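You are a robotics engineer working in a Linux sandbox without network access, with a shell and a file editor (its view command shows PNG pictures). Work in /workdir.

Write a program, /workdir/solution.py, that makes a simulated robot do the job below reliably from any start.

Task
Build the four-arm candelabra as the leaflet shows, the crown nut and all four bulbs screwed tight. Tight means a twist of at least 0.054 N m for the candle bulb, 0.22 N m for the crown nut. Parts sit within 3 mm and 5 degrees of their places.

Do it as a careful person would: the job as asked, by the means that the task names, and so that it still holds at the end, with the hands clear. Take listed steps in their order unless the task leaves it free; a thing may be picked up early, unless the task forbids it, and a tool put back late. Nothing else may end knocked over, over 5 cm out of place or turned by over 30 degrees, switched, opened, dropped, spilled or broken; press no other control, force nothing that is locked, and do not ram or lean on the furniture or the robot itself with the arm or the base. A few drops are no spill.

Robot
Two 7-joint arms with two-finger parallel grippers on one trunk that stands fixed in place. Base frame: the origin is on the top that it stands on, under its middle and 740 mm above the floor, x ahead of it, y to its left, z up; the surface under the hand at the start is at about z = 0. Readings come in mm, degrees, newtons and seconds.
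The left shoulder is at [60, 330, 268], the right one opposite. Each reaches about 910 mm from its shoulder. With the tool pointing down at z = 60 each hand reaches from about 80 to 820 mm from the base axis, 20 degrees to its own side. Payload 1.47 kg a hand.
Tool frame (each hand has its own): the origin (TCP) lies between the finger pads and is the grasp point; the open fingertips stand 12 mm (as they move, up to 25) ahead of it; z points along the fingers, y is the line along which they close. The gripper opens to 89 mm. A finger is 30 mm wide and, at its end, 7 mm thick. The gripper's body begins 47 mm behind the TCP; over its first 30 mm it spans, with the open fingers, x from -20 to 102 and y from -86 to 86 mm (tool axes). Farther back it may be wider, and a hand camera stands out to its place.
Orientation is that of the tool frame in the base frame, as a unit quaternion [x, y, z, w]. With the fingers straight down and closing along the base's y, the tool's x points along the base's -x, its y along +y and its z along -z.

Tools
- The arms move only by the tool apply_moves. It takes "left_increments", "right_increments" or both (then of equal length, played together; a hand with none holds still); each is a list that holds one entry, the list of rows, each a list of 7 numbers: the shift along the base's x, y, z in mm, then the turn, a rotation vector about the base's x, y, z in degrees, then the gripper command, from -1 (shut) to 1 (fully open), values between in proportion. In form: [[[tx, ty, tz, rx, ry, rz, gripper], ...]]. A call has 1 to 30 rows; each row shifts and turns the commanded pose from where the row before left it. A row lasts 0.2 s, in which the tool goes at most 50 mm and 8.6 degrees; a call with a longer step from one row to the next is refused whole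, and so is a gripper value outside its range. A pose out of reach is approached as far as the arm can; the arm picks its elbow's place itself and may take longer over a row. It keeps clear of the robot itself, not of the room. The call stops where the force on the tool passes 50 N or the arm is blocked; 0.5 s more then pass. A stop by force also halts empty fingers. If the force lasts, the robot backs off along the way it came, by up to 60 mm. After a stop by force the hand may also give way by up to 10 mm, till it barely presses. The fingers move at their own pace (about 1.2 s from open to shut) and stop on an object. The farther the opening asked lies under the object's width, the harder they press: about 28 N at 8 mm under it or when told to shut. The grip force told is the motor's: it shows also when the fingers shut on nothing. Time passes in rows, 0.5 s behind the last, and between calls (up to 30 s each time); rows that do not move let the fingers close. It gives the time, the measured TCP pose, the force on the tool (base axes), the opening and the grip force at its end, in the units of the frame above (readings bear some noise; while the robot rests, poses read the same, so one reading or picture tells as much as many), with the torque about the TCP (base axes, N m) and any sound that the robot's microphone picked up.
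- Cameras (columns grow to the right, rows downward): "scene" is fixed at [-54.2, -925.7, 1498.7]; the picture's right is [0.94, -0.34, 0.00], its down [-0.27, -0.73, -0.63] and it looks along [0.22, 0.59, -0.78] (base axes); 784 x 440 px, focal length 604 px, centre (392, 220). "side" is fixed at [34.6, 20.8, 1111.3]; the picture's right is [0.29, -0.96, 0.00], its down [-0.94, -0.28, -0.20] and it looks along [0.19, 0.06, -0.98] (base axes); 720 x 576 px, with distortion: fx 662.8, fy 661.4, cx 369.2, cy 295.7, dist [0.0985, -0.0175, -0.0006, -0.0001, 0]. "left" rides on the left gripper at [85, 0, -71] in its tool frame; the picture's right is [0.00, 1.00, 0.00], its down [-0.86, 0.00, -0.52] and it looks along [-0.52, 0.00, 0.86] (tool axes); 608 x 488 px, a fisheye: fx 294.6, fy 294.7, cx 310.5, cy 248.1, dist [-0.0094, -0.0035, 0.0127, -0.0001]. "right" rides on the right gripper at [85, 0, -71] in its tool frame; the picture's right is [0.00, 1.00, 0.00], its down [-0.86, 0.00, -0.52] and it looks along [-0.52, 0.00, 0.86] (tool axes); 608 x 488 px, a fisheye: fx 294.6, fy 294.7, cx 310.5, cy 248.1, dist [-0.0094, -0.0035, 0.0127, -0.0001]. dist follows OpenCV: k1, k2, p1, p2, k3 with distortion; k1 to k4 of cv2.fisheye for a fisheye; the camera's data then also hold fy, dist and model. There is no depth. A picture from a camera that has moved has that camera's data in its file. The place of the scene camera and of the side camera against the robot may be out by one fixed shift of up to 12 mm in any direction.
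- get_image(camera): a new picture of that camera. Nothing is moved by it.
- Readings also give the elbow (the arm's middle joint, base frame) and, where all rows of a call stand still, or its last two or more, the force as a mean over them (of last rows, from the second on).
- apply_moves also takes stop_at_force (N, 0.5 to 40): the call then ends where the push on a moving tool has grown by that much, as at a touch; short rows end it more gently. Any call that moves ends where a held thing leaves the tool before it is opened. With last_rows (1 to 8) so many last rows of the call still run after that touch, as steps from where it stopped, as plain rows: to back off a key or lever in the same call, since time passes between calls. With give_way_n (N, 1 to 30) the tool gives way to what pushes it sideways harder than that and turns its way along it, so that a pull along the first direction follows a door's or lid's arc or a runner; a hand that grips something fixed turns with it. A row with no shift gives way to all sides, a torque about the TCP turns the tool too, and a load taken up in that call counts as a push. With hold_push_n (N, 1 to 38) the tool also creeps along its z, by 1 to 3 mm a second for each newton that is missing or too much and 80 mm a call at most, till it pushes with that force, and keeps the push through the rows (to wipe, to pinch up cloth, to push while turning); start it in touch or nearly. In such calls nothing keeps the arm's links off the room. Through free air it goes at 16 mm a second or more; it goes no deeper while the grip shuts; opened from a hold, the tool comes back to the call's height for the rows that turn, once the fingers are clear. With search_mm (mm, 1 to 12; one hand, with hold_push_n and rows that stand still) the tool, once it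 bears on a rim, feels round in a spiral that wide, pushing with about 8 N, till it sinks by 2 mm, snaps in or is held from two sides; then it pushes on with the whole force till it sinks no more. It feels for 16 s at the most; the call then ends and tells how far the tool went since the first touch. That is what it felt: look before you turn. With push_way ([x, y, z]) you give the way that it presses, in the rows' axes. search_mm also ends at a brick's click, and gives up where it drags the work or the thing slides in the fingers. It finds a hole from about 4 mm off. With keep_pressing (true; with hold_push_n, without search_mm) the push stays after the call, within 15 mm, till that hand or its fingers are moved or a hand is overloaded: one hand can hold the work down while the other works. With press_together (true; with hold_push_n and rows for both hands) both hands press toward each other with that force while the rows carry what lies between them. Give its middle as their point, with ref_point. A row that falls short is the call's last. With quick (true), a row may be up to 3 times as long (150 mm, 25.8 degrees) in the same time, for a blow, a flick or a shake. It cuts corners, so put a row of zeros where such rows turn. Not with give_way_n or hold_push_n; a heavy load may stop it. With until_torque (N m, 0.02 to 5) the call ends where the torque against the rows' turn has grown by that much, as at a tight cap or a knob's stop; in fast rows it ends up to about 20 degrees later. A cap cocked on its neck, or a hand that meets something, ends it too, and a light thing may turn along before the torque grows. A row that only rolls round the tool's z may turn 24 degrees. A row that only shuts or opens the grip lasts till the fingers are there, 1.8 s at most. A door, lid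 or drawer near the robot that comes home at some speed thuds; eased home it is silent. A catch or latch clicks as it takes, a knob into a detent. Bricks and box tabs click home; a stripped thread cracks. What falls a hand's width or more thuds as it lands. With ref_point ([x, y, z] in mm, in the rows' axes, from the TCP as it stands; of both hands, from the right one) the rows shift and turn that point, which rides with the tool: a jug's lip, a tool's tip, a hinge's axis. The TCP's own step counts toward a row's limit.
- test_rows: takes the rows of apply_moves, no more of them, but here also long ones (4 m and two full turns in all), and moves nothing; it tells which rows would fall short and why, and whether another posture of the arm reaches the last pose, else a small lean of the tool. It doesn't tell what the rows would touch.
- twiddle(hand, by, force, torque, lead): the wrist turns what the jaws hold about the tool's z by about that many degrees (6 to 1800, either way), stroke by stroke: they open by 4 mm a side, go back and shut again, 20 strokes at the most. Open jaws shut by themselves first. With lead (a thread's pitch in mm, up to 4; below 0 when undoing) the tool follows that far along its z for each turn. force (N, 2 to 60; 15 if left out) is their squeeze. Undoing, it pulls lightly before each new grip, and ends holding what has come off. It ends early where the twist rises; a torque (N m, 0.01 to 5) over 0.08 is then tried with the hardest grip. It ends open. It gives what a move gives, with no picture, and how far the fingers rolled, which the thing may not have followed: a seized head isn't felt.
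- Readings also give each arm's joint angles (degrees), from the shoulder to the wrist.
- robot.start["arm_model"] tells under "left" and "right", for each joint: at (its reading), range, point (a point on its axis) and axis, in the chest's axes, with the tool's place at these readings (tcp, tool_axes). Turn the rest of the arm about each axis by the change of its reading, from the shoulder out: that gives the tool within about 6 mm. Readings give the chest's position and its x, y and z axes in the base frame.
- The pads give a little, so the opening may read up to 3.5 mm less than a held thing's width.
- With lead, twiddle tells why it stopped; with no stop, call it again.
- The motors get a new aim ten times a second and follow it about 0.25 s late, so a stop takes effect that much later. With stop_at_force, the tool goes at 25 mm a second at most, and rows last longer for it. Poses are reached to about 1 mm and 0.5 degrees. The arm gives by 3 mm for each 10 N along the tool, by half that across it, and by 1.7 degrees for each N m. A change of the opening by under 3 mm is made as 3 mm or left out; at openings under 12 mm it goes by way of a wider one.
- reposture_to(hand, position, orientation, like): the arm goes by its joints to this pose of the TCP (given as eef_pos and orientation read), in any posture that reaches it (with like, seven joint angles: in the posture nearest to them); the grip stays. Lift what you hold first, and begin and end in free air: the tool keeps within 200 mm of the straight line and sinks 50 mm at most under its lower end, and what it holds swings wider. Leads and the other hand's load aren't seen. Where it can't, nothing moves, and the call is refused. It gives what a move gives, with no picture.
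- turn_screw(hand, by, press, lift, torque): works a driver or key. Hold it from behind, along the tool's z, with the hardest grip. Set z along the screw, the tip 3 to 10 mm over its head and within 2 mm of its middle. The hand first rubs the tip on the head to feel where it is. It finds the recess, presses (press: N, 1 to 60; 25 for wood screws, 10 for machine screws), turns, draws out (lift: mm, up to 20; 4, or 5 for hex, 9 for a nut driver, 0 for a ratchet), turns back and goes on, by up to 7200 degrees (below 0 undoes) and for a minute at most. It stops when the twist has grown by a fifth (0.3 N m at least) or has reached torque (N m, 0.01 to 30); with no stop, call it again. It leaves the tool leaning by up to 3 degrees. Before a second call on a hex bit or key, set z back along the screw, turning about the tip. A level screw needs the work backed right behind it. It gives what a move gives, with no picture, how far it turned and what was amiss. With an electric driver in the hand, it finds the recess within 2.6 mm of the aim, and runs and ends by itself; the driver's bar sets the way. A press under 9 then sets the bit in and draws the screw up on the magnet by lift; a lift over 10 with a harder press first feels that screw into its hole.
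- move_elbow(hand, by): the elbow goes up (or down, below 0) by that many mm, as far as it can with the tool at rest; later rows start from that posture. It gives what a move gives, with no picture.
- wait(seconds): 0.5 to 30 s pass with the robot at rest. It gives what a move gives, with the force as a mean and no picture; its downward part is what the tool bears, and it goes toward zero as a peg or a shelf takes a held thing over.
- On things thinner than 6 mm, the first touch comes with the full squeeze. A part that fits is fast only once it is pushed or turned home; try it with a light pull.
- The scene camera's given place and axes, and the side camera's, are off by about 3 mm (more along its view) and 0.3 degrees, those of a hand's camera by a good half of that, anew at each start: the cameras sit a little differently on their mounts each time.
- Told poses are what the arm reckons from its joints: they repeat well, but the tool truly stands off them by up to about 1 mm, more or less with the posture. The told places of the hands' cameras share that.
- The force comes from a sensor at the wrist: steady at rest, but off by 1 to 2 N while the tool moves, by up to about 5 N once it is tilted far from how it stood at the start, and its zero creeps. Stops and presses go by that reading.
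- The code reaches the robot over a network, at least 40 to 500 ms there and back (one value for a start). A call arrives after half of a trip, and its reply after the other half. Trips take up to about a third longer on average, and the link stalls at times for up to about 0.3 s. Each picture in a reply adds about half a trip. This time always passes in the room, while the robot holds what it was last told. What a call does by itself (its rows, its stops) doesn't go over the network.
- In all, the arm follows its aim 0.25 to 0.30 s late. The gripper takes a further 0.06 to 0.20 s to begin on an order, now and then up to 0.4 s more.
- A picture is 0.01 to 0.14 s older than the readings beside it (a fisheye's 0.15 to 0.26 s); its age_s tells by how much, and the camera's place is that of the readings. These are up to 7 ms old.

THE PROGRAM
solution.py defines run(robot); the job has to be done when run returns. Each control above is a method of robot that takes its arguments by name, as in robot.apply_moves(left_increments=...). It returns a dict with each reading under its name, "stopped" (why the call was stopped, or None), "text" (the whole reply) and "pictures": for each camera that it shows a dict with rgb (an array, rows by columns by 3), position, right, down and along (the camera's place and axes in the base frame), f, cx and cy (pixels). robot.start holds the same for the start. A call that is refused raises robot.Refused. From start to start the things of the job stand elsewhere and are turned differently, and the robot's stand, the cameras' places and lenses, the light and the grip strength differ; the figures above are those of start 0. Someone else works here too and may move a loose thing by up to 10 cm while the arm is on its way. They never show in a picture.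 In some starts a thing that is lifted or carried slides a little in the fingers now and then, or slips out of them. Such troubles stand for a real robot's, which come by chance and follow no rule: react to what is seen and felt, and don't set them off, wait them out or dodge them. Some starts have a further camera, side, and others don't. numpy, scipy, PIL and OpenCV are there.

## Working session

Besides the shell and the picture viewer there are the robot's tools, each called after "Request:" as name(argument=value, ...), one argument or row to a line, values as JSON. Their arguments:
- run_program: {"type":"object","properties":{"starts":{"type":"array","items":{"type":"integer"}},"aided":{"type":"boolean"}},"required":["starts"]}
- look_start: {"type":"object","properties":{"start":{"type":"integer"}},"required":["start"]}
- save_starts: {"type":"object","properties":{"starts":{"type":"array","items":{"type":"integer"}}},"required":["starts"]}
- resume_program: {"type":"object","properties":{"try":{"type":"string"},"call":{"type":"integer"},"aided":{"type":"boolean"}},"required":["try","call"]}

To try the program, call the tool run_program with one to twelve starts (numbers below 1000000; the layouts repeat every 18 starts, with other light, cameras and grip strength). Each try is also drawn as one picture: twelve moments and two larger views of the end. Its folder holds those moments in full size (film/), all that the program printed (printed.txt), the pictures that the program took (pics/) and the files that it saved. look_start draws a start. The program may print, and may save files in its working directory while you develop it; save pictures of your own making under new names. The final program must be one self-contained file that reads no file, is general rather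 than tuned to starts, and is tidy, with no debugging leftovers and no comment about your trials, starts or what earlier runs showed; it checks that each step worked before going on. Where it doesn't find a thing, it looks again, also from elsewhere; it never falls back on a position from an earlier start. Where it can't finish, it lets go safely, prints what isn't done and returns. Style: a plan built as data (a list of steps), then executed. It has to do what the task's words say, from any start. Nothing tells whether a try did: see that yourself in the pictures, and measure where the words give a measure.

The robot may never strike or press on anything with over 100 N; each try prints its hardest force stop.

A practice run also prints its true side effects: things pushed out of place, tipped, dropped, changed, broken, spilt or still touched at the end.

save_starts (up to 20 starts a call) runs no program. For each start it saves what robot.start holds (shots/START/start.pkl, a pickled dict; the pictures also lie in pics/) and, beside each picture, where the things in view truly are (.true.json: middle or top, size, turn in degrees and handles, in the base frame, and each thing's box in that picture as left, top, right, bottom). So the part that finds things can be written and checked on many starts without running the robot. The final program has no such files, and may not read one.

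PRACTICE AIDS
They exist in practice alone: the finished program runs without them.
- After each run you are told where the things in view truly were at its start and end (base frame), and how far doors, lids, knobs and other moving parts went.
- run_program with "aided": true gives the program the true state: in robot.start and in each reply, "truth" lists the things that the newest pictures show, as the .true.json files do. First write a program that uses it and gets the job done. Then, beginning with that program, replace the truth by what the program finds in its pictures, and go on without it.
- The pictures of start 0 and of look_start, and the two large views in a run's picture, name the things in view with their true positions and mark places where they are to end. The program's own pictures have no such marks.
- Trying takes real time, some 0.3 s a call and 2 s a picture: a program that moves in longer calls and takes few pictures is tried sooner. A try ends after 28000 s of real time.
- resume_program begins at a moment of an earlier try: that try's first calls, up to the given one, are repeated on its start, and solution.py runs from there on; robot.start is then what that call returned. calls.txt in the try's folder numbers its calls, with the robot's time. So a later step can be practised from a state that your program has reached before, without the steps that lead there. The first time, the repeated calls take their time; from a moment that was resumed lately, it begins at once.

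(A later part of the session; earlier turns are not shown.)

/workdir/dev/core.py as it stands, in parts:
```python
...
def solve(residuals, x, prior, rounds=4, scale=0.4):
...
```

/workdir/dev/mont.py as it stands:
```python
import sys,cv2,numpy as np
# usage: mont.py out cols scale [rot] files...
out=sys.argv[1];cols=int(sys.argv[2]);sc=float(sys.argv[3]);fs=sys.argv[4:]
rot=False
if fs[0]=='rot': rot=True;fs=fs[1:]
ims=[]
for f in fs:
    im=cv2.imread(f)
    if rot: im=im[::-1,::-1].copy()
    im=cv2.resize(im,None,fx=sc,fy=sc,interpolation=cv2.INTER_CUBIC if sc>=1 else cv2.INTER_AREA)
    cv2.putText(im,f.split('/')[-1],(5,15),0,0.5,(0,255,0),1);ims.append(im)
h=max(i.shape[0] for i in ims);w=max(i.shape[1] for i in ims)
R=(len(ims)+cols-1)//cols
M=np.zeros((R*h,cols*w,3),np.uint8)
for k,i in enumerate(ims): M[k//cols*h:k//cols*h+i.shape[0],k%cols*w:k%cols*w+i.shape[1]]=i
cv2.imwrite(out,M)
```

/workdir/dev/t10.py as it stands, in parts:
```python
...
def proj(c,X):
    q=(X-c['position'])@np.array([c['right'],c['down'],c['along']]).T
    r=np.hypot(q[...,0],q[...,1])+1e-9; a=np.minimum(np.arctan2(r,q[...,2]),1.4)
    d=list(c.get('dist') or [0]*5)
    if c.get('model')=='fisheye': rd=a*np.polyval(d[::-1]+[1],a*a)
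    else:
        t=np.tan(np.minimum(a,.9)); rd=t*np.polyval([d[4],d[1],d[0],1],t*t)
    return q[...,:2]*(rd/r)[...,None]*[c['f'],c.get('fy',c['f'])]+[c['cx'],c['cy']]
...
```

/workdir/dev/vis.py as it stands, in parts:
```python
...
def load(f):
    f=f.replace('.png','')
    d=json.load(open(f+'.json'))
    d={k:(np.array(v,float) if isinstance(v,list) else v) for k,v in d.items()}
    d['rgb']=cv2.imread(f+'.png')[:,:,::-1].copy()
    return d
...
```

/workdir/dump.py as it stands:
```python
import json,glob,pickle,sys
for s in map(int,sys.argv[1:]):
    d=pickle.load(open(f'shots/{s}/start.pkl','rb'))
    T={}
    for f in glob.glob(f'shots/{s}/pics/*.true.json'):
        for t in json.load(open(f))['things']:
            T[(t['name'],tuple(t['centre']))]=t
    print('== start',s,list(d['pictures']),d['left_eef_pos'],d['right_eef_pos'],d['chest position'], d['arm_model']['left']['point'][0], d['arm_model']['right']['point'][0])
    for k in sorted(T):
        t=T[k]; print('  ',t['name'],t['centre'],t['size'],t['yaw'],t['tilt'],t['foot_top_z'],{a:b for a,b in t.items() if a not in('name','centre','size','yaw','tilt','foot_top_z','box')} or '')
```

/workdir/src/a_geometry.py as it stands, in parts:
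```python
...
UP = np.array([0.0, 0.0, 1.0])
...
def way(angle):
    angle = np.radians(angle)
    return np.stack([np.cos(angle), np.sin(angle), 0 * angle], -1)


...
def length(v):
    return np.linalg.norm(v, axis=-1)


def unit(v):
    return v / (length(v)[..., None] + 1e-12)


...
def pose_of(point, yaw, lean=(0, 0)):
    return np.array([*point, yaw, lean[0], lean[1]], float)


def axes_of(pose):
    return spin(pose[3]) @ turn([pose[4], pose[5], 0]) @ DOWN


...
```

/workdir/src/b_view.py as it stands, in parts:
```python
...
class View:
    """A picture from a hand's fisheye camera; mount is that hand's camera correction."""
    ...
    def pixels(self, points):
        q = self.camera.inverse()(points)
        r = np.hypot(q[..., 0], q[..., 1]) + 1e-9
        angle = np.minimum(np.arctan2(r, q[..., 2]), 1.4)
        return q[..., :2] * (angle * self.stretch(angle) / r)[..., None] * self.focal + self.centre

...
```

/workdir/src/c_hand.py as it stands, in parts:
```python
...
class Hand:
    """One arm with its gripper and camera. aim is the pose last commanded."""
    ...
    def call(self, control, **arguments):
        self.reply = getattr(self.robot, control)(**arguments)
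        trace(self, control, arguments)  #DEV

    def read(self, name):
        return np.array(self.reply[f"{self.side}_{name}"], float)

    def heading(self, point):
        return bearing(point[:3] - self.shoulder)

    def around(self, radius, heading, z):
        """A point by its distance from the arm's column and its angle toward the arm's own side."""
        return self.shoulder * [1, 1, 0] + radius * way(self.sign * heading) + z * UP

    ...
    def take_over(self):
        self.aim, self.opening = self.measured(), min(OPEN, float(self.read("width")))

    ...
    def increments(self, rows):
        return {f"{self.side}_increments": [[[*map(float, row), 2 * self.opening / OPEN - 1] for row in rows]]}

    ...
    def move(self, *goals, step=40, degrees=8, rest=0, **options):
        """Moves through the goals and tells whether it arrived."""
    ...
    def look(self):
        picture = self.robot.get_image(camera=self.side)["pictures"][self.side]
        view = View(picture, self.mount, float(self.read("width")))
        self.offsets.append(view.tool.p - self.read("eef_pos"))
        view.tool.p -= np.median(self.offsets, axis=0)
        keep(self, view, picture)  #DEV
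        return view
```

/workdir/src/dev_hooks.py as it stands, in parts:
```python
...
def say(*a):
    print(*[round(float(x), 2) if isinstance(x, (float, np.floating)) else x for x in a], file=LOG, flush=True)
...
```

View /workdir/v/m.png

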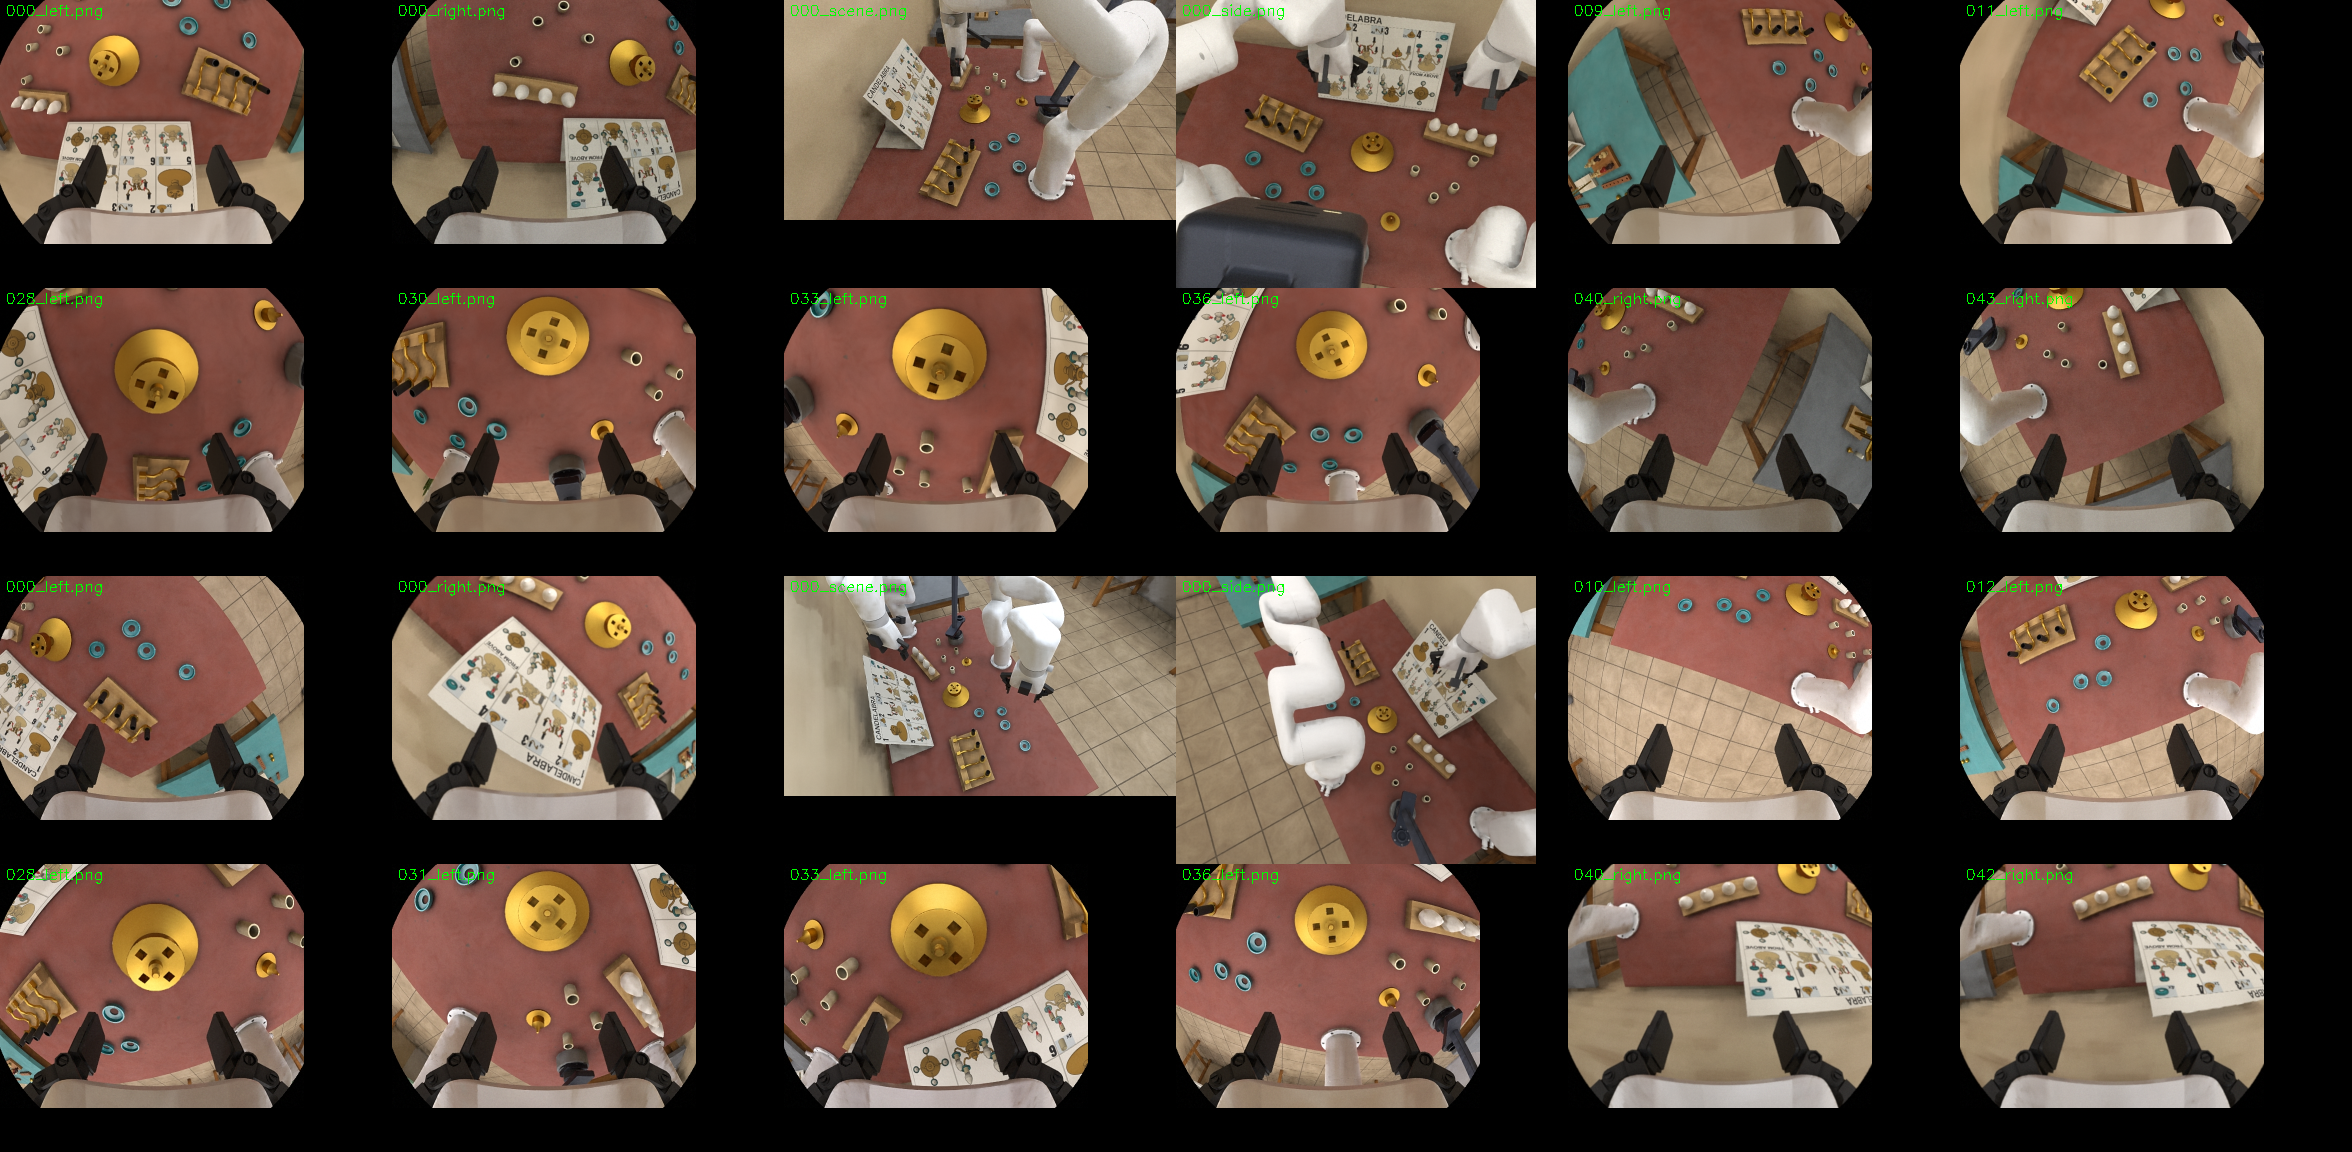

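View /workdir/runs/014_start14/film.png

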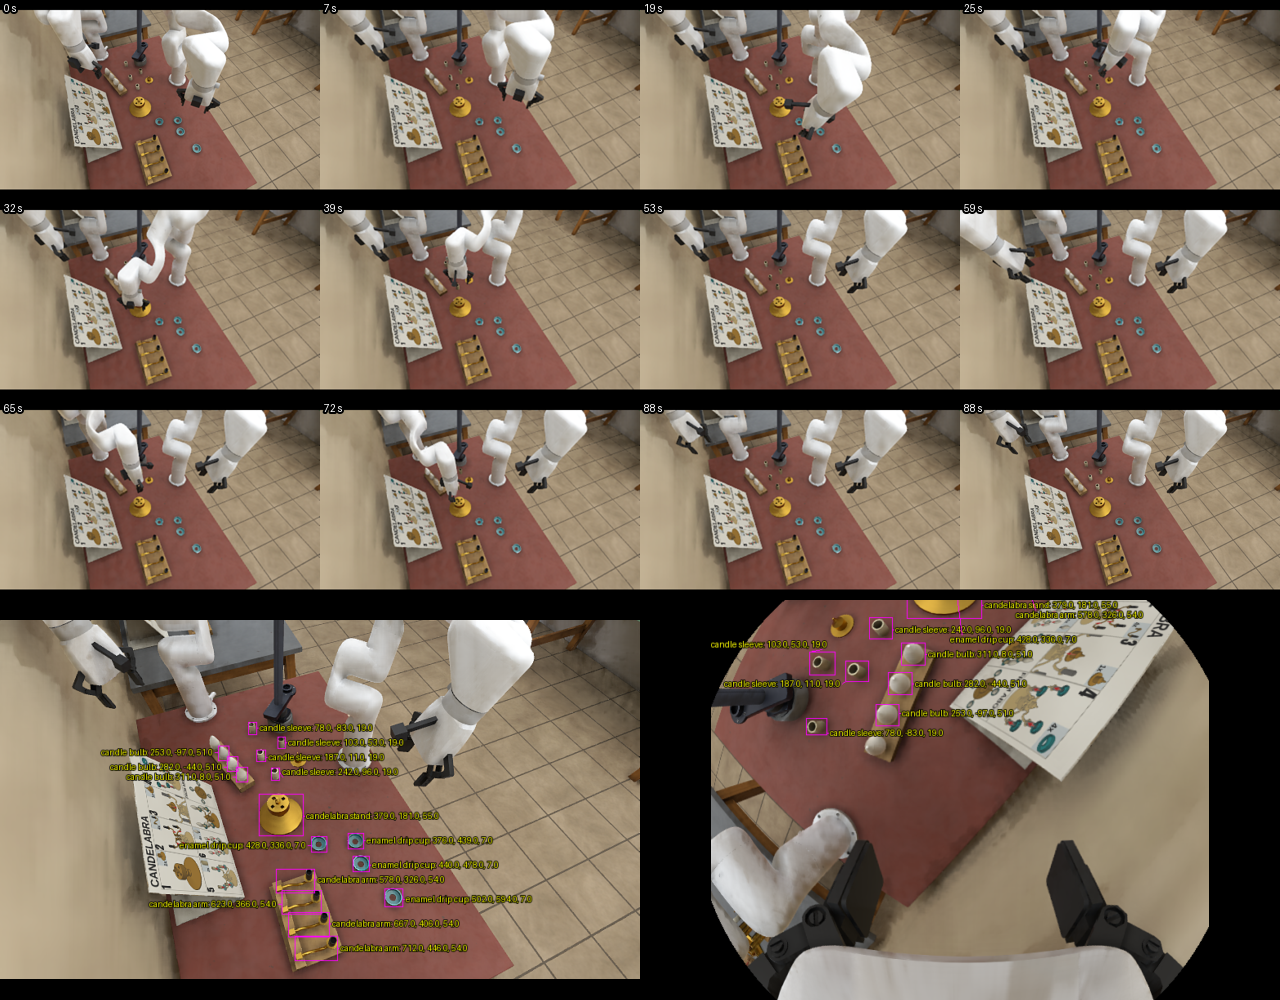

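```bash
cd /workdir; sed -i "s/d=list(c.get('dist') or \[0\]\*5)/d=list(c.get('dist',[0]*5))/; s/print(s,\[(k.*end=' ')/print(s,d['pictures']['scene'].get('model'),end=' ')/" dev/t10.py; rm v/m.png; python3 dev/t10.py
```

```text
0 None 0.0 -72.0 726.0 798.0
1 None 0.0 -60.0 726.0 786.0
2 None 0.0 -72.0 726.0 798.0
3 None 0.0 -108.0 684.0 792.0
4 None 0.0 -126.0 672.0 798.0
5 None 0.0 -78.0 726.0 804.0
6 None 0.0 -78.0 720.0 798.0
7 None 0.0 -60.0 726.0 786.0
8 None 0.0 -66.0 726.0 792.0
9 None 0.0 -120.0 684.0 804.0
10 None 0.0 -66.0 726.0 792.0
11 None 0.5 -64.0 726.0 791.0
12 None 0.0 -66.0 726.0 792.0
13 None 0.0 -120.0 672.0 792.0
14 None -44.5 -263.0 545.0 809.0
15 None 0.0 -72.0 726.0 798.0
16 None 0.0 -114.0 684.0 798.0
17 None 0.0 -66.0 726.0 792.0
```

View /workdir/v/m.png

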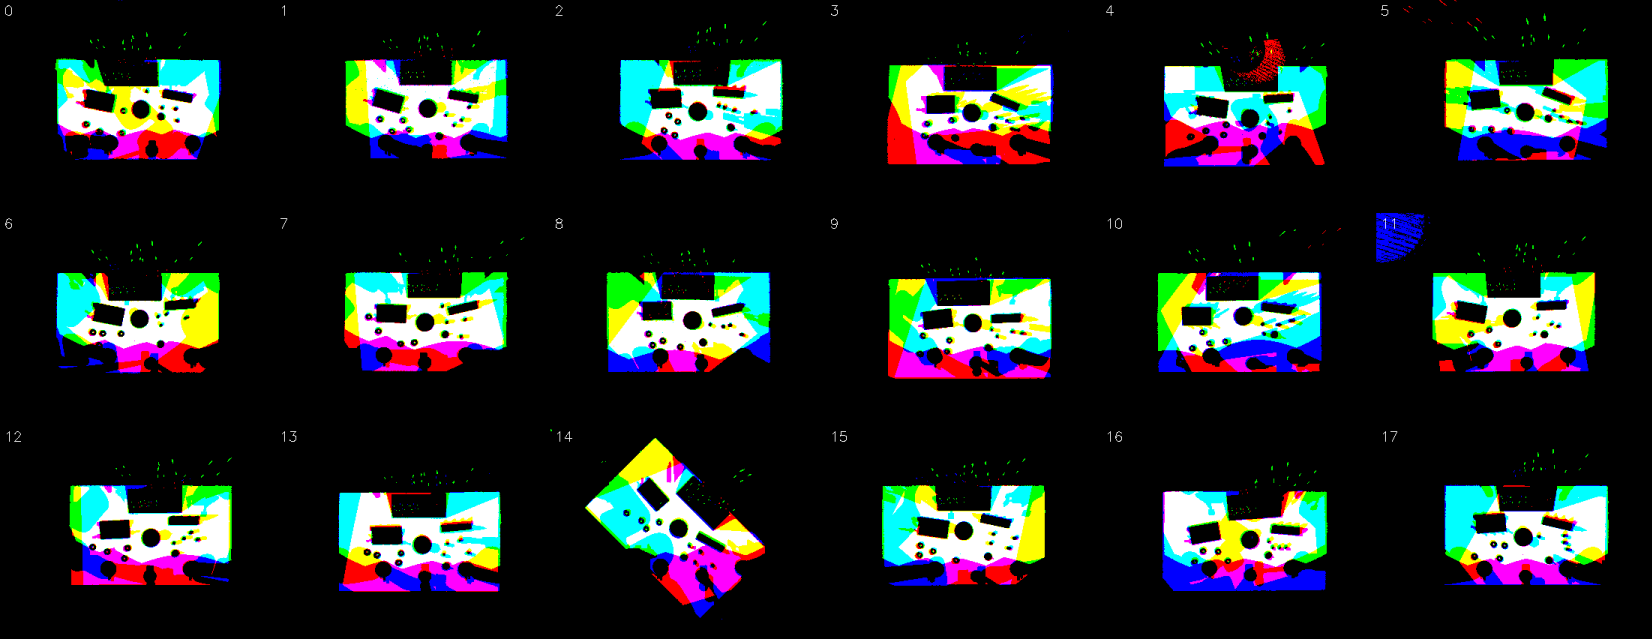

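```bash
cd /workdir; python3 dev/mont.py v/m.png 3 0.75 shots/0/pics/000_scene.png shots/4/pics/000_side.png shots/11/pics/000_scene.png; python3 - <<'E'
import json
for f in('0/pics/000_scene','4/pics/000_side','11/pics/000_scene'):
    d=json.load(open('shots/'+f+'.json')); print({k:d[k] for k in('position','right','down','along','f','cx','cy')})
E
```

```text
{'position': [-54.2, -925.7, 1498.7], 'right': [0.9395, -0.3424, 0.0], 'down': [-0.2663, -0.7307, -0.6287], 'along': [0.2153, 0.5907, -0.7777], 'f': 604.4, 'cx': 392.0, 'cy': 220.0}
{'position': [489.0, -615.3, 1227.3], 'right': [0.9361, 0.3517, 0.0], 'down': [0.304, -0.8091, -0.5029], 'along': [-0.1769, 0.4708, -0.8643], 'f': 773.0, 'cx': 369.2, 'cy': 295.7}
{'position': [493.7, -848.6, 1010.0], 'right': [0.9843, 0.1767, 0.0], 'down': [0.1277, -0.711, -0.6916], 'along': [-0.1222, 0.6807, -0.7223], 'f': 604.4, 'cx': 392.0, 'cy': 220.0}
```

View /workdir/v/m.png

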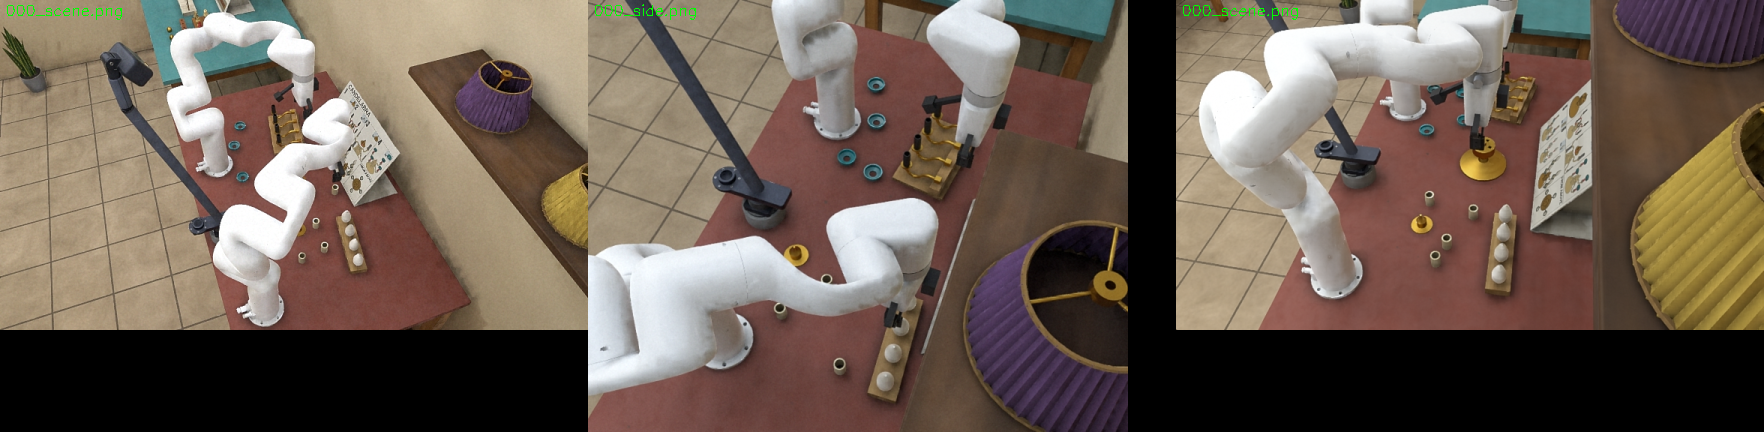

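```bash
cd /workdir; python3 - <<'E'
import json,numpy as np
def ray(f,u,v):
    d=json.load(open('shots/'+f+'.json')); r=np.array(d['along'])+np.array(d['right'])*(u-d['cx'])/d['f']+np.array(d['down'])*(v-d['cy'])/d['f']; return np.array(d['position']),r
a,ra=ray('0/pics/000_scene',547,91); b,rb=ray('11/pics/000_scene',556,200)
t=np.linalg.solve(np.array([ra[[0,2]],-rb[[0,2]]]).T,(b-a)[[0,2]]); P=a+t[0]*ra; print('front corner',P)
a,ra=ray('0/pics/000_scene',641,67); print('back corner',a+ra*(P[2]-a[2])/ra[2])
b,rb=ray('11/pics/000_scene',556,435); print('near end seen',b+rb*(P[2]-b[2])/rb[2])
E
grep "stopped" runs/014_start14/log.txt | cut -c1-60,110-330
```

```text
front corner [ 547.08350737 -153.58266891  744.55277534]
back corner [ 762.39282458 -151.96980048  744.55277534]
near end seen [ 545.86989463 -718.18826701  744.55277534]
   . 6.6 r apply [ 406.2 -185.   371.9  -45.8   -0.8    7.9]topped': 'stopped in row 9 (right hand): the arm was blocked; the commanded pose is now the measured one', 'the right forearm leant on something, up to 39 N': '', 'har
   . 53.9 r apply [ 405.2 -185.8  371.4  -46.4   -1.     7.9pped': 'stopped in row 2 (right hand): the arm was blocked; the commanded pose is now the measured one', 'the right forearm leant on something, up to 16 N': '', 'har
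   . 55.2 r apply [ 395.1 -197.8  366.7  -50.4   -1.4    9. topped': 'stopped in row 3 (right hand): the arm was blocked (forearm on something outside); the commanded pose is now the measured one', 'the right forearm leant on s
   . 56.4 r apply [ 395.5 -196.7  366.6  -50.8   -1.6    9.2pped': 'stopped in row 2 (right hand): the arm was blocked; the commanded pose is now the measured one', 'the right forearm leant on something, up to 49 N': '', 'har
   . 60.3 r apply [ 448.4 -138.9  377.7  -65.8    0.1   20. stopped': 'stopped in row 5 (right hand): the arm was blocked; the commanded pose is now the measured one', 'the right forearm leant on something, up to 63 N': '', 'har
   . 87.7 r apply [ 379.1 -217.3  379.2  -96.1    0.    15.1opped': 'stopped in row 15 (right hand): the arm was blocked; the commanded pose is now the measured one', 'the right wrist leant on something, up to 68 N': '', 'hard
```

```bash
cd /workdir; cat > dev/exp15.py <<'E'
def swivel(h):
    R=axes_of(h.aim); w=h.aim[:3]-247*R[:,2]-h.shoulder; w=unit(w); e=h.read('elbow')-h.shoulder
    u=unit(UP-w*w[2]); s=np.cross(u,w)
    return np.degrees(np.arctan2(e@s,e@u))*h.sign
def run(robot):
    L,R=Hand(robot,'left'),Hand(robot,'right')
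    def q(h,tag): say('Q',tag,h.read('joint angles'),'elbow',h.read('elbow'),'swivel',swivel(h))
    def at(h,r,a,z=300,off=90,lean=(0,0)):
        p=h.around(r,a,z); return pose_of(p,h.heading(p)+h.sign*off,lean)
    q(R,'start'); R.move(at(R,330,30)); q(R,'park')
    q(L,'start'); L.call('move_elbow',hand='left',by=300); q(L,'up')
    for off in(90,180,270,340,270,180,90,10,-20,90,180):
        L.move(at(L,370,-30,off=off)); q(L,off)
    L.call('move_elbow',hand='left',by=300); q(L,'up')
    for r,a,z,off in((300,30,300,180),(300,60,300,180),(250,60,100,180),(300,60,300,90),(300,0,300,90),(500,0,300,90),(300,-50,300,90),(370,-30,300,180)):
        L.move(at(L,r,a,z,off)); q(L,(r,a,z,off))
    L.move(at(L,370,-30,off=20)); q(L,'before')
    L.call('reposture_to',hand='left',position=list(map(float,L.aim[:3])),orientation=list(map(float,Rotation.from_matrix(axes_of(L.aim)).as_quat())),like=[30,-10,0,120,0,70,-160]); q(L,'reposture')
    L.take_over()
    for p in([130,0,60],[100,0,60],[70,0,150],[60,0,300],[0,0,300]):
        rows=L.rows(L.aim,[pose_of([200,0,300],90),pose_of(p,90)],400,60); say(p,robot.test_rows(**L.increments(rows))['text'][:200])
    L.move(at(L,330,30))
    R.move(at(R,300,0,380,180)); R.move(at(R,380,0,400,180,(0,70)),rest=2); R.look()
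    R.move(at(R,380,0,400,180,(0,100)),rest=2); R.look()
    R.move(at(R,380,-30,420,180,(0,100)),rest=2); R.look()
E
cat src/a_geometry.py src/b_view.py src/c_hand.py src/dev_hooks.py dev/exp15.py > solution.py
```

```text
(no output)
```

Request:
run_program(
  starts=[0],
  aided=true,
)

```text
start 0: the program ran to its end; ended at 82 s after 39 calls; force stops 0; side effects: none; picture: runs/015_start0/film.png
truly, at the start (base frame, mm): candelabra stand middle [327.0, 80.0, 55.0], turned -72.0 degrees; candelabra arm middle [408.0, 494.0, 54.0], turned 169.0 degrees; enamel drip cup middle [209.0, 514.0, 7.0], turned -101.0 degrees; candle sleeve middle [470.0, 32.0, 19.0], turned -80.0 degrees; candelabra arm middle [396.0, 435.0, 54.0], turned 169.0 degrees; enamel drip cup middle [153.0, 408.0, 7.0], turned -115.0 degrees; candle sleeve middle [340.0, -88.0, 19.0], turned -114.0 degrees; candelabra arm middle [385.0, 377.0, 54.0], turned 169.0 degrees; enamel drip cup middle [140.0, 229.0, 7.0], turned -115.0 degrees; candle sleeve middle [331.0, -194.0, 19.0], turned -91.0 degrees; candelabra arm middle [373.0, 318.0, 54.0], turned 169.0 degrees; enamel drip cup middle [315.0, 218.0, 7.0], turned -85.0 degrees; candle sleeve middle [239.0, -206.0, 19.0], turned -80.0 degrees; candle bulb middle [448.0, -119.0, 51.0], turned 79.0 degrees; candle bulb middle [437.0, -178.0, 51.0], turned 79.0 degrees; candle bulb middle [426.0, -237.0, 51.0], turned 79.0 degrees
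truly, at the end (base frame, mm): candelabra stand middle [327.0, 80.0, 55.0], turned -72.0 degrees; candelabra arm middle [408.0, 494.0, 54.0], turned 169.0 degrees; enamel drip cup middle [209.0, 514.0, 7.0], turned -101.0 degrees; candle sleeve middle [470.0, 32.0, 19.0], turned -80.0 degrees; candelabra arm middle [396.0, 435.0, 54.0], turned 169.0 degrees; enamel drip cup middle [153.0, 408.0, 7.0], turned -115.0 degrees; candle sleeve middle [340.0, -88.0, 19.0], turned -114.0 degrees; candelabra arm middle [385.0, 377.0, 54.0], turned 169.0 degrees; enamel drip cup middle [140.0, 229.0, 7.0], turned -115.0 degrees; candle sleeve middle [331.0, -194.0, 19.0], turned -91.0 degrees; candelabra arm middle [373.0, 318.0, 54.0], turned 169.0 degrees; enamel drip cup middle [315.0, 218.0, 7.0], turned -85.0 degrees; candle sleeve middle [239.0, -206.0, 19.0], turned -80.0 degrees; candle bulb middle [448.0, -119.0, 51.0], turned 79.0 degrees; candle bulb middle [437.0, -178.0, 51.0], turned 79.0 degrees; candle bulb middle [426.0, -237.0, 51.0], turned 79.0 degrees
```

```bash
cd /workdir; grep -v "^   \. .*apply[^{]*$" runs/015_start0/log.txt | cut -c1-260; python3 dev/mont.py v/m.png 3 0.8 $(ls runs/015_start0/pics/*.png | tail -3)
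```

```text
   . 1.1 l wait [400.8 231.7 318.6   0.1  -0.   -0.1] F [0.  0.1 0.1] Mz 0.0 w 88.8 j7 -135.1 {'seconds': 0.5} 
   . 2.2 r wait [384.1 -80.5 333.6  -0.2   0.1   0. ] F [ 0.1  0.  -0.1] Mz 0.0 w 88.8 j7 -141.1 {'seconds': 0.5} 
Q start [  43.9  -13.8   -5.6  114.    -1.3   79.6 -141.1] elbow [  50.  -347.1  565.1] swivel 1.73
Q park [  0.3 -32.7 -23.7 132.1 -12.7  78.4 -77.3] elbow [ -57.8 -351.8  541.1] swivel 16.22
Q start [  82.4  -41.7  -47.   123.7  -29.2   87.8 -135.1] elbow [ 76.1 502.1 511.1] swivel 39.38
   . 7.7 l move_ [400.7 231.4 318.4   0.    0.    0. ] F [0.  0.4 0.1] Mz 0.0 w 88.8 j7 -159.3 {'by': 300} {'left hand out of reach, approached as far as the arm can': 'row 1'}
Q up [  29.6  -24.7  -10.8  125.5   -4.6   78.9 -159.3] elbow [ -1.1 375.9 556. ] swivel 5.82
Q 90 [ 24.  -21.    5.  125.8   2.   75.4 -91.9] elbow [  7.1 349.  560. ] swivel -2.15
Q 180 [ 10.1 -22.3  16.7 126.    6.5  75.4  -6.1] elbow [ -6.8 326.  558.1] swivel -7.91
Q 270 [ -7.2 -25.3  30.6 125.8  13.   76.7  77.8] elbow [-20.  292.8 552. ] swivel -15.68
Q 340 [-21.2 -29.9  40.9 125.4  19.6  78.7 141.4] elbow [-31.9 256.8 541.9] swivel -24.09
Q 270 [ -6.2 -25.   29.8 125.7  12.6  76.7  78.3] elbow [-19.1 294.8 552.9] swivel -15.18
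Q 180 [ 10.4 -22.2  16.5 126.    6.3  75.4  -6.1] elbow [ -6.1 327.  557.9] swivel -7.66
Q 90 [ 25.2 -21.3   4.1 126.2   1.6  74.9 -91.4] elbow [  5.9 351.  560.1] swivel -1.9
Q 10 [  37.8  -21.4   -6.7  126.    -2.3   75.2 -167.9] elbow [ 18.1 371.  560.1] swivel 3.12
Q -20 [  93.3  -36.2  -48.4  124.8  -26.8   82.  -175. ] elbow [108.  472.1 524.9] swivel 33.42
Q 90 [ 69.5 -25.6 -32.3 125.5 -13.8  77.1 -77.1] elbow [ 56.  421.  550.9] swivel 16.74
Q 180 [ 52.  -22.5 -18.4 126.   -7.1  75.5   6.6] elbow [ 31.9 392.1 558. ] swivel 8.53
   . 39.4 l move_ [380.6 144.6 300.2 149.7   0.1   0. ] F [-0.2  0.2 -0.4] Mz -0.01 w 88.8 j7 6.5 {'by': 300} {'left hand out of reach, approached as far as the arm can': 'row 1'}
Q up [ 52.  -22.5 -18.5 126.   -7.1  75.5   6.5] elbow [ 31.9 392.1 558. ] swivel 8.53
Q (300, 30, 300, 180) [ 20.1 -46.3 -34.7 135.4 -24.5  85.5  26.2] elbow [-101.  421.  502.] swivel 34.1
Q (300, 60, 300, 180) [  2.2 -53.  -40.7 134.2 -31.3  90.8  34.4] elbow [-148.8  372.   476. ] swivel 45.46
Q (250, 60, 100, 180) [ -7.1 -56.1 -59.1 165.8 -52.4  64.2  39.3] elbow [-171.9  345.9  453.9] swivel 45.1
Q (300, 60, 300, 90) [ 19.8 -66.7 -45.3 132.3 -42.  102.2 -43. ] elbow [-167.   451.1  417.9] swivel 65.79
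Q (300, 0, 300, 90) [ 58.  -50.1 -38.9 134.5 -28.9  88.9 -58.8] elbow [-17.  516.  487.1] swivel 41.14
Q (500, 0, 300, 90) [108.5 -18.1 -98.3  99.4 -18.3  78.6 -76.5] elbow [140.  407.  543.8] swivel 20.88
Q (300, -50, 300, 90) [ 86.9 -40.9 -26.7 135.9 -17.4  82.2 -71.5] elbow [ 75.  487.9 519.9] swivel 23.47
Q (370, -30, 300, 180) [ 59.8 -23.7 -25.  125.8  -9.7  76.2   9.3] elbow [ 42.1 405.1 554.9] swivel 12.13
Q before [  93.4  -36.5  -48.6  124.7  -26.7   82.3 -135.1] elbow [107.8 473.8 523.9] swivel 33.69
   . 67.5 l repos [380.5 145.7 300.  -10.1   0.   -0.1] F [ 0.   0.3 -0.2] Mz 0.0 w 88.8 j7 -159.9 {'position': [380.42939940024235, 145.00000000000003, 300.0], 'orientation': [0.08715574274765811, 0.9961946980917455, 0.0, 0.0], 'like': [30, -10, 0, 120, 0, 70
Q reposture [  30.6  -21.3   -0.6  126.3   -0.3   75.  -159.9] elbow [ 11. 360. 560.] swivel 0.32
[130, 0, 60] every row is in reach
[100, 0, 60] every row is in reach
[70, 0, 150] left hand would fall short: row 3 (row 3: the arm would meet the robot's body; short by 8.0 mm and 0.0 degrees; no clear posture reaches the last pose from here; it does with the tool turned by [-11.0
[60, 0, 300] every row is in reach
[0, 0, 300] left hand would fall short: row 3 (row 3: the arm would meet the robot's body; short by 38.0 mm and 0.0 degrees; no clear posture reaches the last pose from here)
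   # pic 0
   # pic 1
   # pic 2
```

View /workdir/v/m.png

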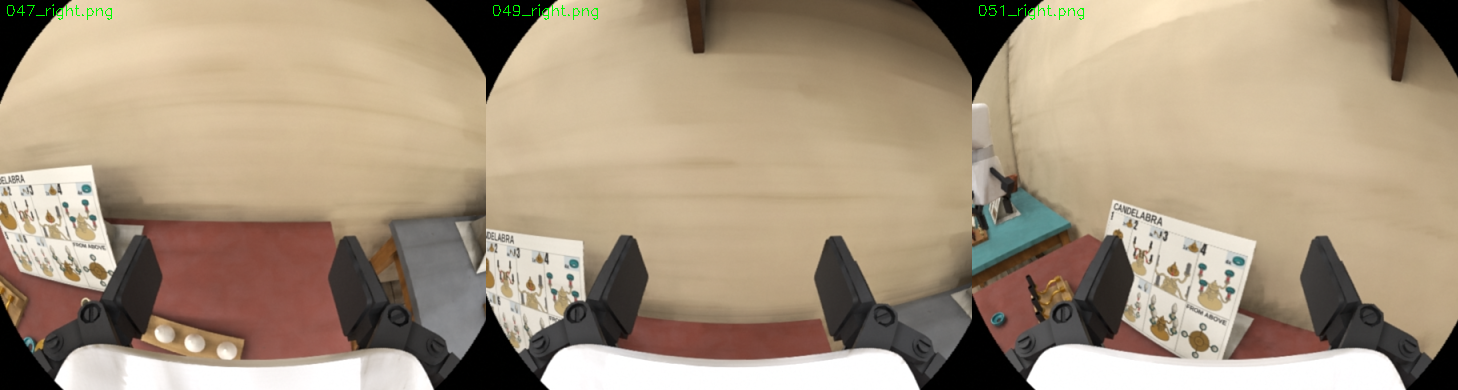

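Request:
save_starts(
  starts=[100,1001,2345,31337,77777,500003,918273,424242],
)

```text
shots/100: start.pkl, pics/000_scene.true.json, pics/000_right.true.json, pics/000_left.true.json, pics/000_side.true.json
shots/1001: start.pkl, pics/000_scene.true.json, pics/000_right.true.json, pics/000_left.true.json, pics/000_side.true.json
shots/2345: start.pkl, pics/000_scene.true.json, pics/000_right.true.json, pics/000_left.true.json, pics/000_side.true.json
shots/31337: start.pkl, pics/000_scene.true.json, pics/000_right.true.json, pics/000_left.true.json, pics/000_side.true.json
shots/77777: start.pkl, pics/000_scene.true.json, pics/000_right.true.json, pics/000_left.true.json, pics/000_side.true.json
shots/500003: start.pkl, pics/000_scene.true.json, pics/000_right.true.json, pics/000_left.true.json, pics/000_side.true.json
shots/918273: start.pkl, pics/000_scene.true.json, pics/000_right.true.json, pics/000_left.true.json, pics/000_side.true.json
shots/424242: start.pkl, pics/000_scene.true.json, pics/000_right.true.json, pics/000_left.true.json, pics/000_side.true.json
```

```bash
cd /workdir; cat src/a_geometry.py src/b_view.py > dev/lib.py; cat > dev/t11.py <<'E'
from dv import *
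from lib import *
import os
rows=[]
for s in sorted(map(int,os.listdir('/workdir/shots'))):
    d=pickle.load(open(f'/workdir/shots/{s}/start.pkl','rb'))
    for h in('left','right'):
        v=View(d['pictures'][h],np.zeros(6),89); im=cv2.GaussianBlur(v.rgb,(0,0),.8).astype(float)+2
        L=np.log(im); F=np.stack([L[...,0]-L[...,1],L[...,1]-L[...,2],L.mean(2)],-1)
        t=(F[...,0]>.3)&(F[...,1]<.5*F[...,0])&(im[...,0]>40); T=np.median(F[t],0); sd=np.percentile(F[t],[2,98],axis=0)-T
        o={'table':T,'lo':sd[0],'hi':sd[1],'body':np.median(F[455:480,200:400].reshape(-1,3),0)}
        for th in json.load(open(f'/workdir/shots/{s}/pics/000_{h}.true.json'))['things']:
            n=th['name'].split()[-1]; c=np.array(th['centre'])
            pts={'stand':c*[1,1,0]+[0,0,8]+55*way(np.arange(8)*45.),'cup':c+18*way(np.arange(8)*45.),'sleeve':c+np.outer([-8,-4,0],UP),'bulb':c+np.outer([0,5,10],UP)}.get(n)
            if pts is None: continue
            uv=v.pixels(pts).round().astype(int)
            if uv.min()<0 or uv[:,0].max()>607 or uv[:,1].max()>300 or length(uv-[310,248]).max()>290: continue
            o.setdefault(n,np.median(F[uv[:,1],uv[:,0]],0))
        rows.append(o)
for k in('table','lo','hi','body','stand','cup','sleeve','bulb'):
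    A=np.array([o[k] for o in rows if k in o]); print(k,len(A),np.percentile(A,[0,10,50,90,100],axis=0).T.round(2).tolist())
    if k not in('table','lo','hi'):
        A=np.array([o[k]-o['table'] for o in rows if k in o]); print('   rel',np.percentile(A,[0,10,50,90,100],axis=0).T.round(2).tolist())
E
cd dev; python3 t11.py; cd ..; python3 dev/mont.py v/m.png 4 0.55 shots/{100,1001,2345,31337,77777,500003,918273,424242}/pics/000_left.png; python3 dump.py 100 1001 31337| grep -E "==|stand" | cut -c1-150
```

```text
table 52 [[0.44, 0.46, 0.49, 0.53, 0.55], [0.08, 0.1, 0.12, 0.16, 0.18], [4.2, 4.31, 4.43, 4.52, 4.63]]
lo 52 [[-0.09, -0.08, -0.07, -0.06, -0.06], [-0.05, -0.04, -0.03, -0.03, -0.03], [-0.44, -0.38, -0.33, -0.29, -0.28]]
hi 52 [[0.06, 0.07, 0.07, 0.08, 0.09], [0.05, 0.05, 0.06, 0.06, 0.07], [0.12, 0.13, 0.16, 0.19, 0.25]]
body 52 [[-0.03, -0.0, 0.03, 0.06, 0.09], [-0.02, -0.0, 0.03, 0.06, 0.08], [5.01, 5.09, 5.18, 5.29, 5.37]]
   rel [[-0.49, -0.48, -0.47, -0.46, -0.44], [-0.11, -0.11, -0.1, -0.09, -0.08], [0.54, 0.69, 0.75, 0.84, 0.89]]
stand 49 [[0.19, 0.21, 0.25, 0.29, 0.32], [0.89, 0.91, 0.97, 1.0, 1.05], [4.36, 4.46, 4.62, 4.82, 5.05]]
   rel [[-0.27, -0.27, -0.24, -0.23, -0.2], [0.79, 0.81, 0.84, 0.87, 0.91], [-0.01, 0.07, 0.21, 0.33, 0.43]]
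cup 34 [[-0.62, -0.54, -0.5, -0.4, -0.32], [-0.07, -0.06, -0.03, 0.0, 0.02], [4.36, 4.43, 4.61, 4.73, 4.88]]
   rel [[-1.1, -1.06, -1.0, -0.91, -0.8], [-0.17, -0.17, -0.16, -0.15, -0.14], [0.0, 0.05, 0.13, 0.27, 0.4]]
sleeve 47 [[0.04, 0.08, 0.15, 0.44, 0.61], [0.0, 0.14, 0.22, 0.28, 0.45], [1.48, 2.48, 4.54, 4.94, 5.12]]
   rel [[-0.43, -0.42, -0.36, -0.08, 0.09], [-0.12, 0.04, 0.1, 0.16, 0.35], [-2.72, -1.88, 0.04, 0.46, 0.68]]
bulb 50 [[-0.02, 0.0, 0.04, 0.07, 0.09], [0.02, 0.03, 0.07, 0.09, 0.11], [5.04, 5.16, 5.28, 5.39, 5.46]]
   rel [[-0.48, -0.47, -0.46, -0.45, -0.43], [-0.08, -0.07, -0.06, -0.05, -0.02], [0.66, 0.77, 0.86, 0.94, 1.0]]
== start 100 ['scene', 'right', 'left', 'side'] [402.5, 228.4, 326.6] [449.5, -108.1, 269.0] [0.0, -0.0, 268.1] [60.0, 330.0, 0.0] [60.0, -330.0, 0.0]
   candelabra stand [376.0, 67.0, 55.0] [144.0, 144.0, 110.0] -43.0 0 [0.0, 110.0] 
== start 1001 ['scene', 'right', 'left', 'side'] [402.8, 227.9, 304.6] [382.2, -89.0, 341.2] [-0.1, 0.0, 268.1] [60.0, 330.0, 0.0] [60.0, -330.0, 0.0]
   candelabra stand [358.0, 116.0, 55.0] [144.0, 144.0, 110.0] -23.0 0 [0.0, 110.0] 
== start 31337 ['scene', 'right', 'left', 'side'] [370.6, 125.3, 359.1] [349.8, -175.6, 349.0] [-0.1, -0.2, 268.0] [60.0, 330.0, 0.0] [60.0, -330.0, 0
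   candelabra stand [315.0, 22.0, 55.0] [144.0, 144.0, 110.0] -76.0 0 [0.0, 110.0] 
```

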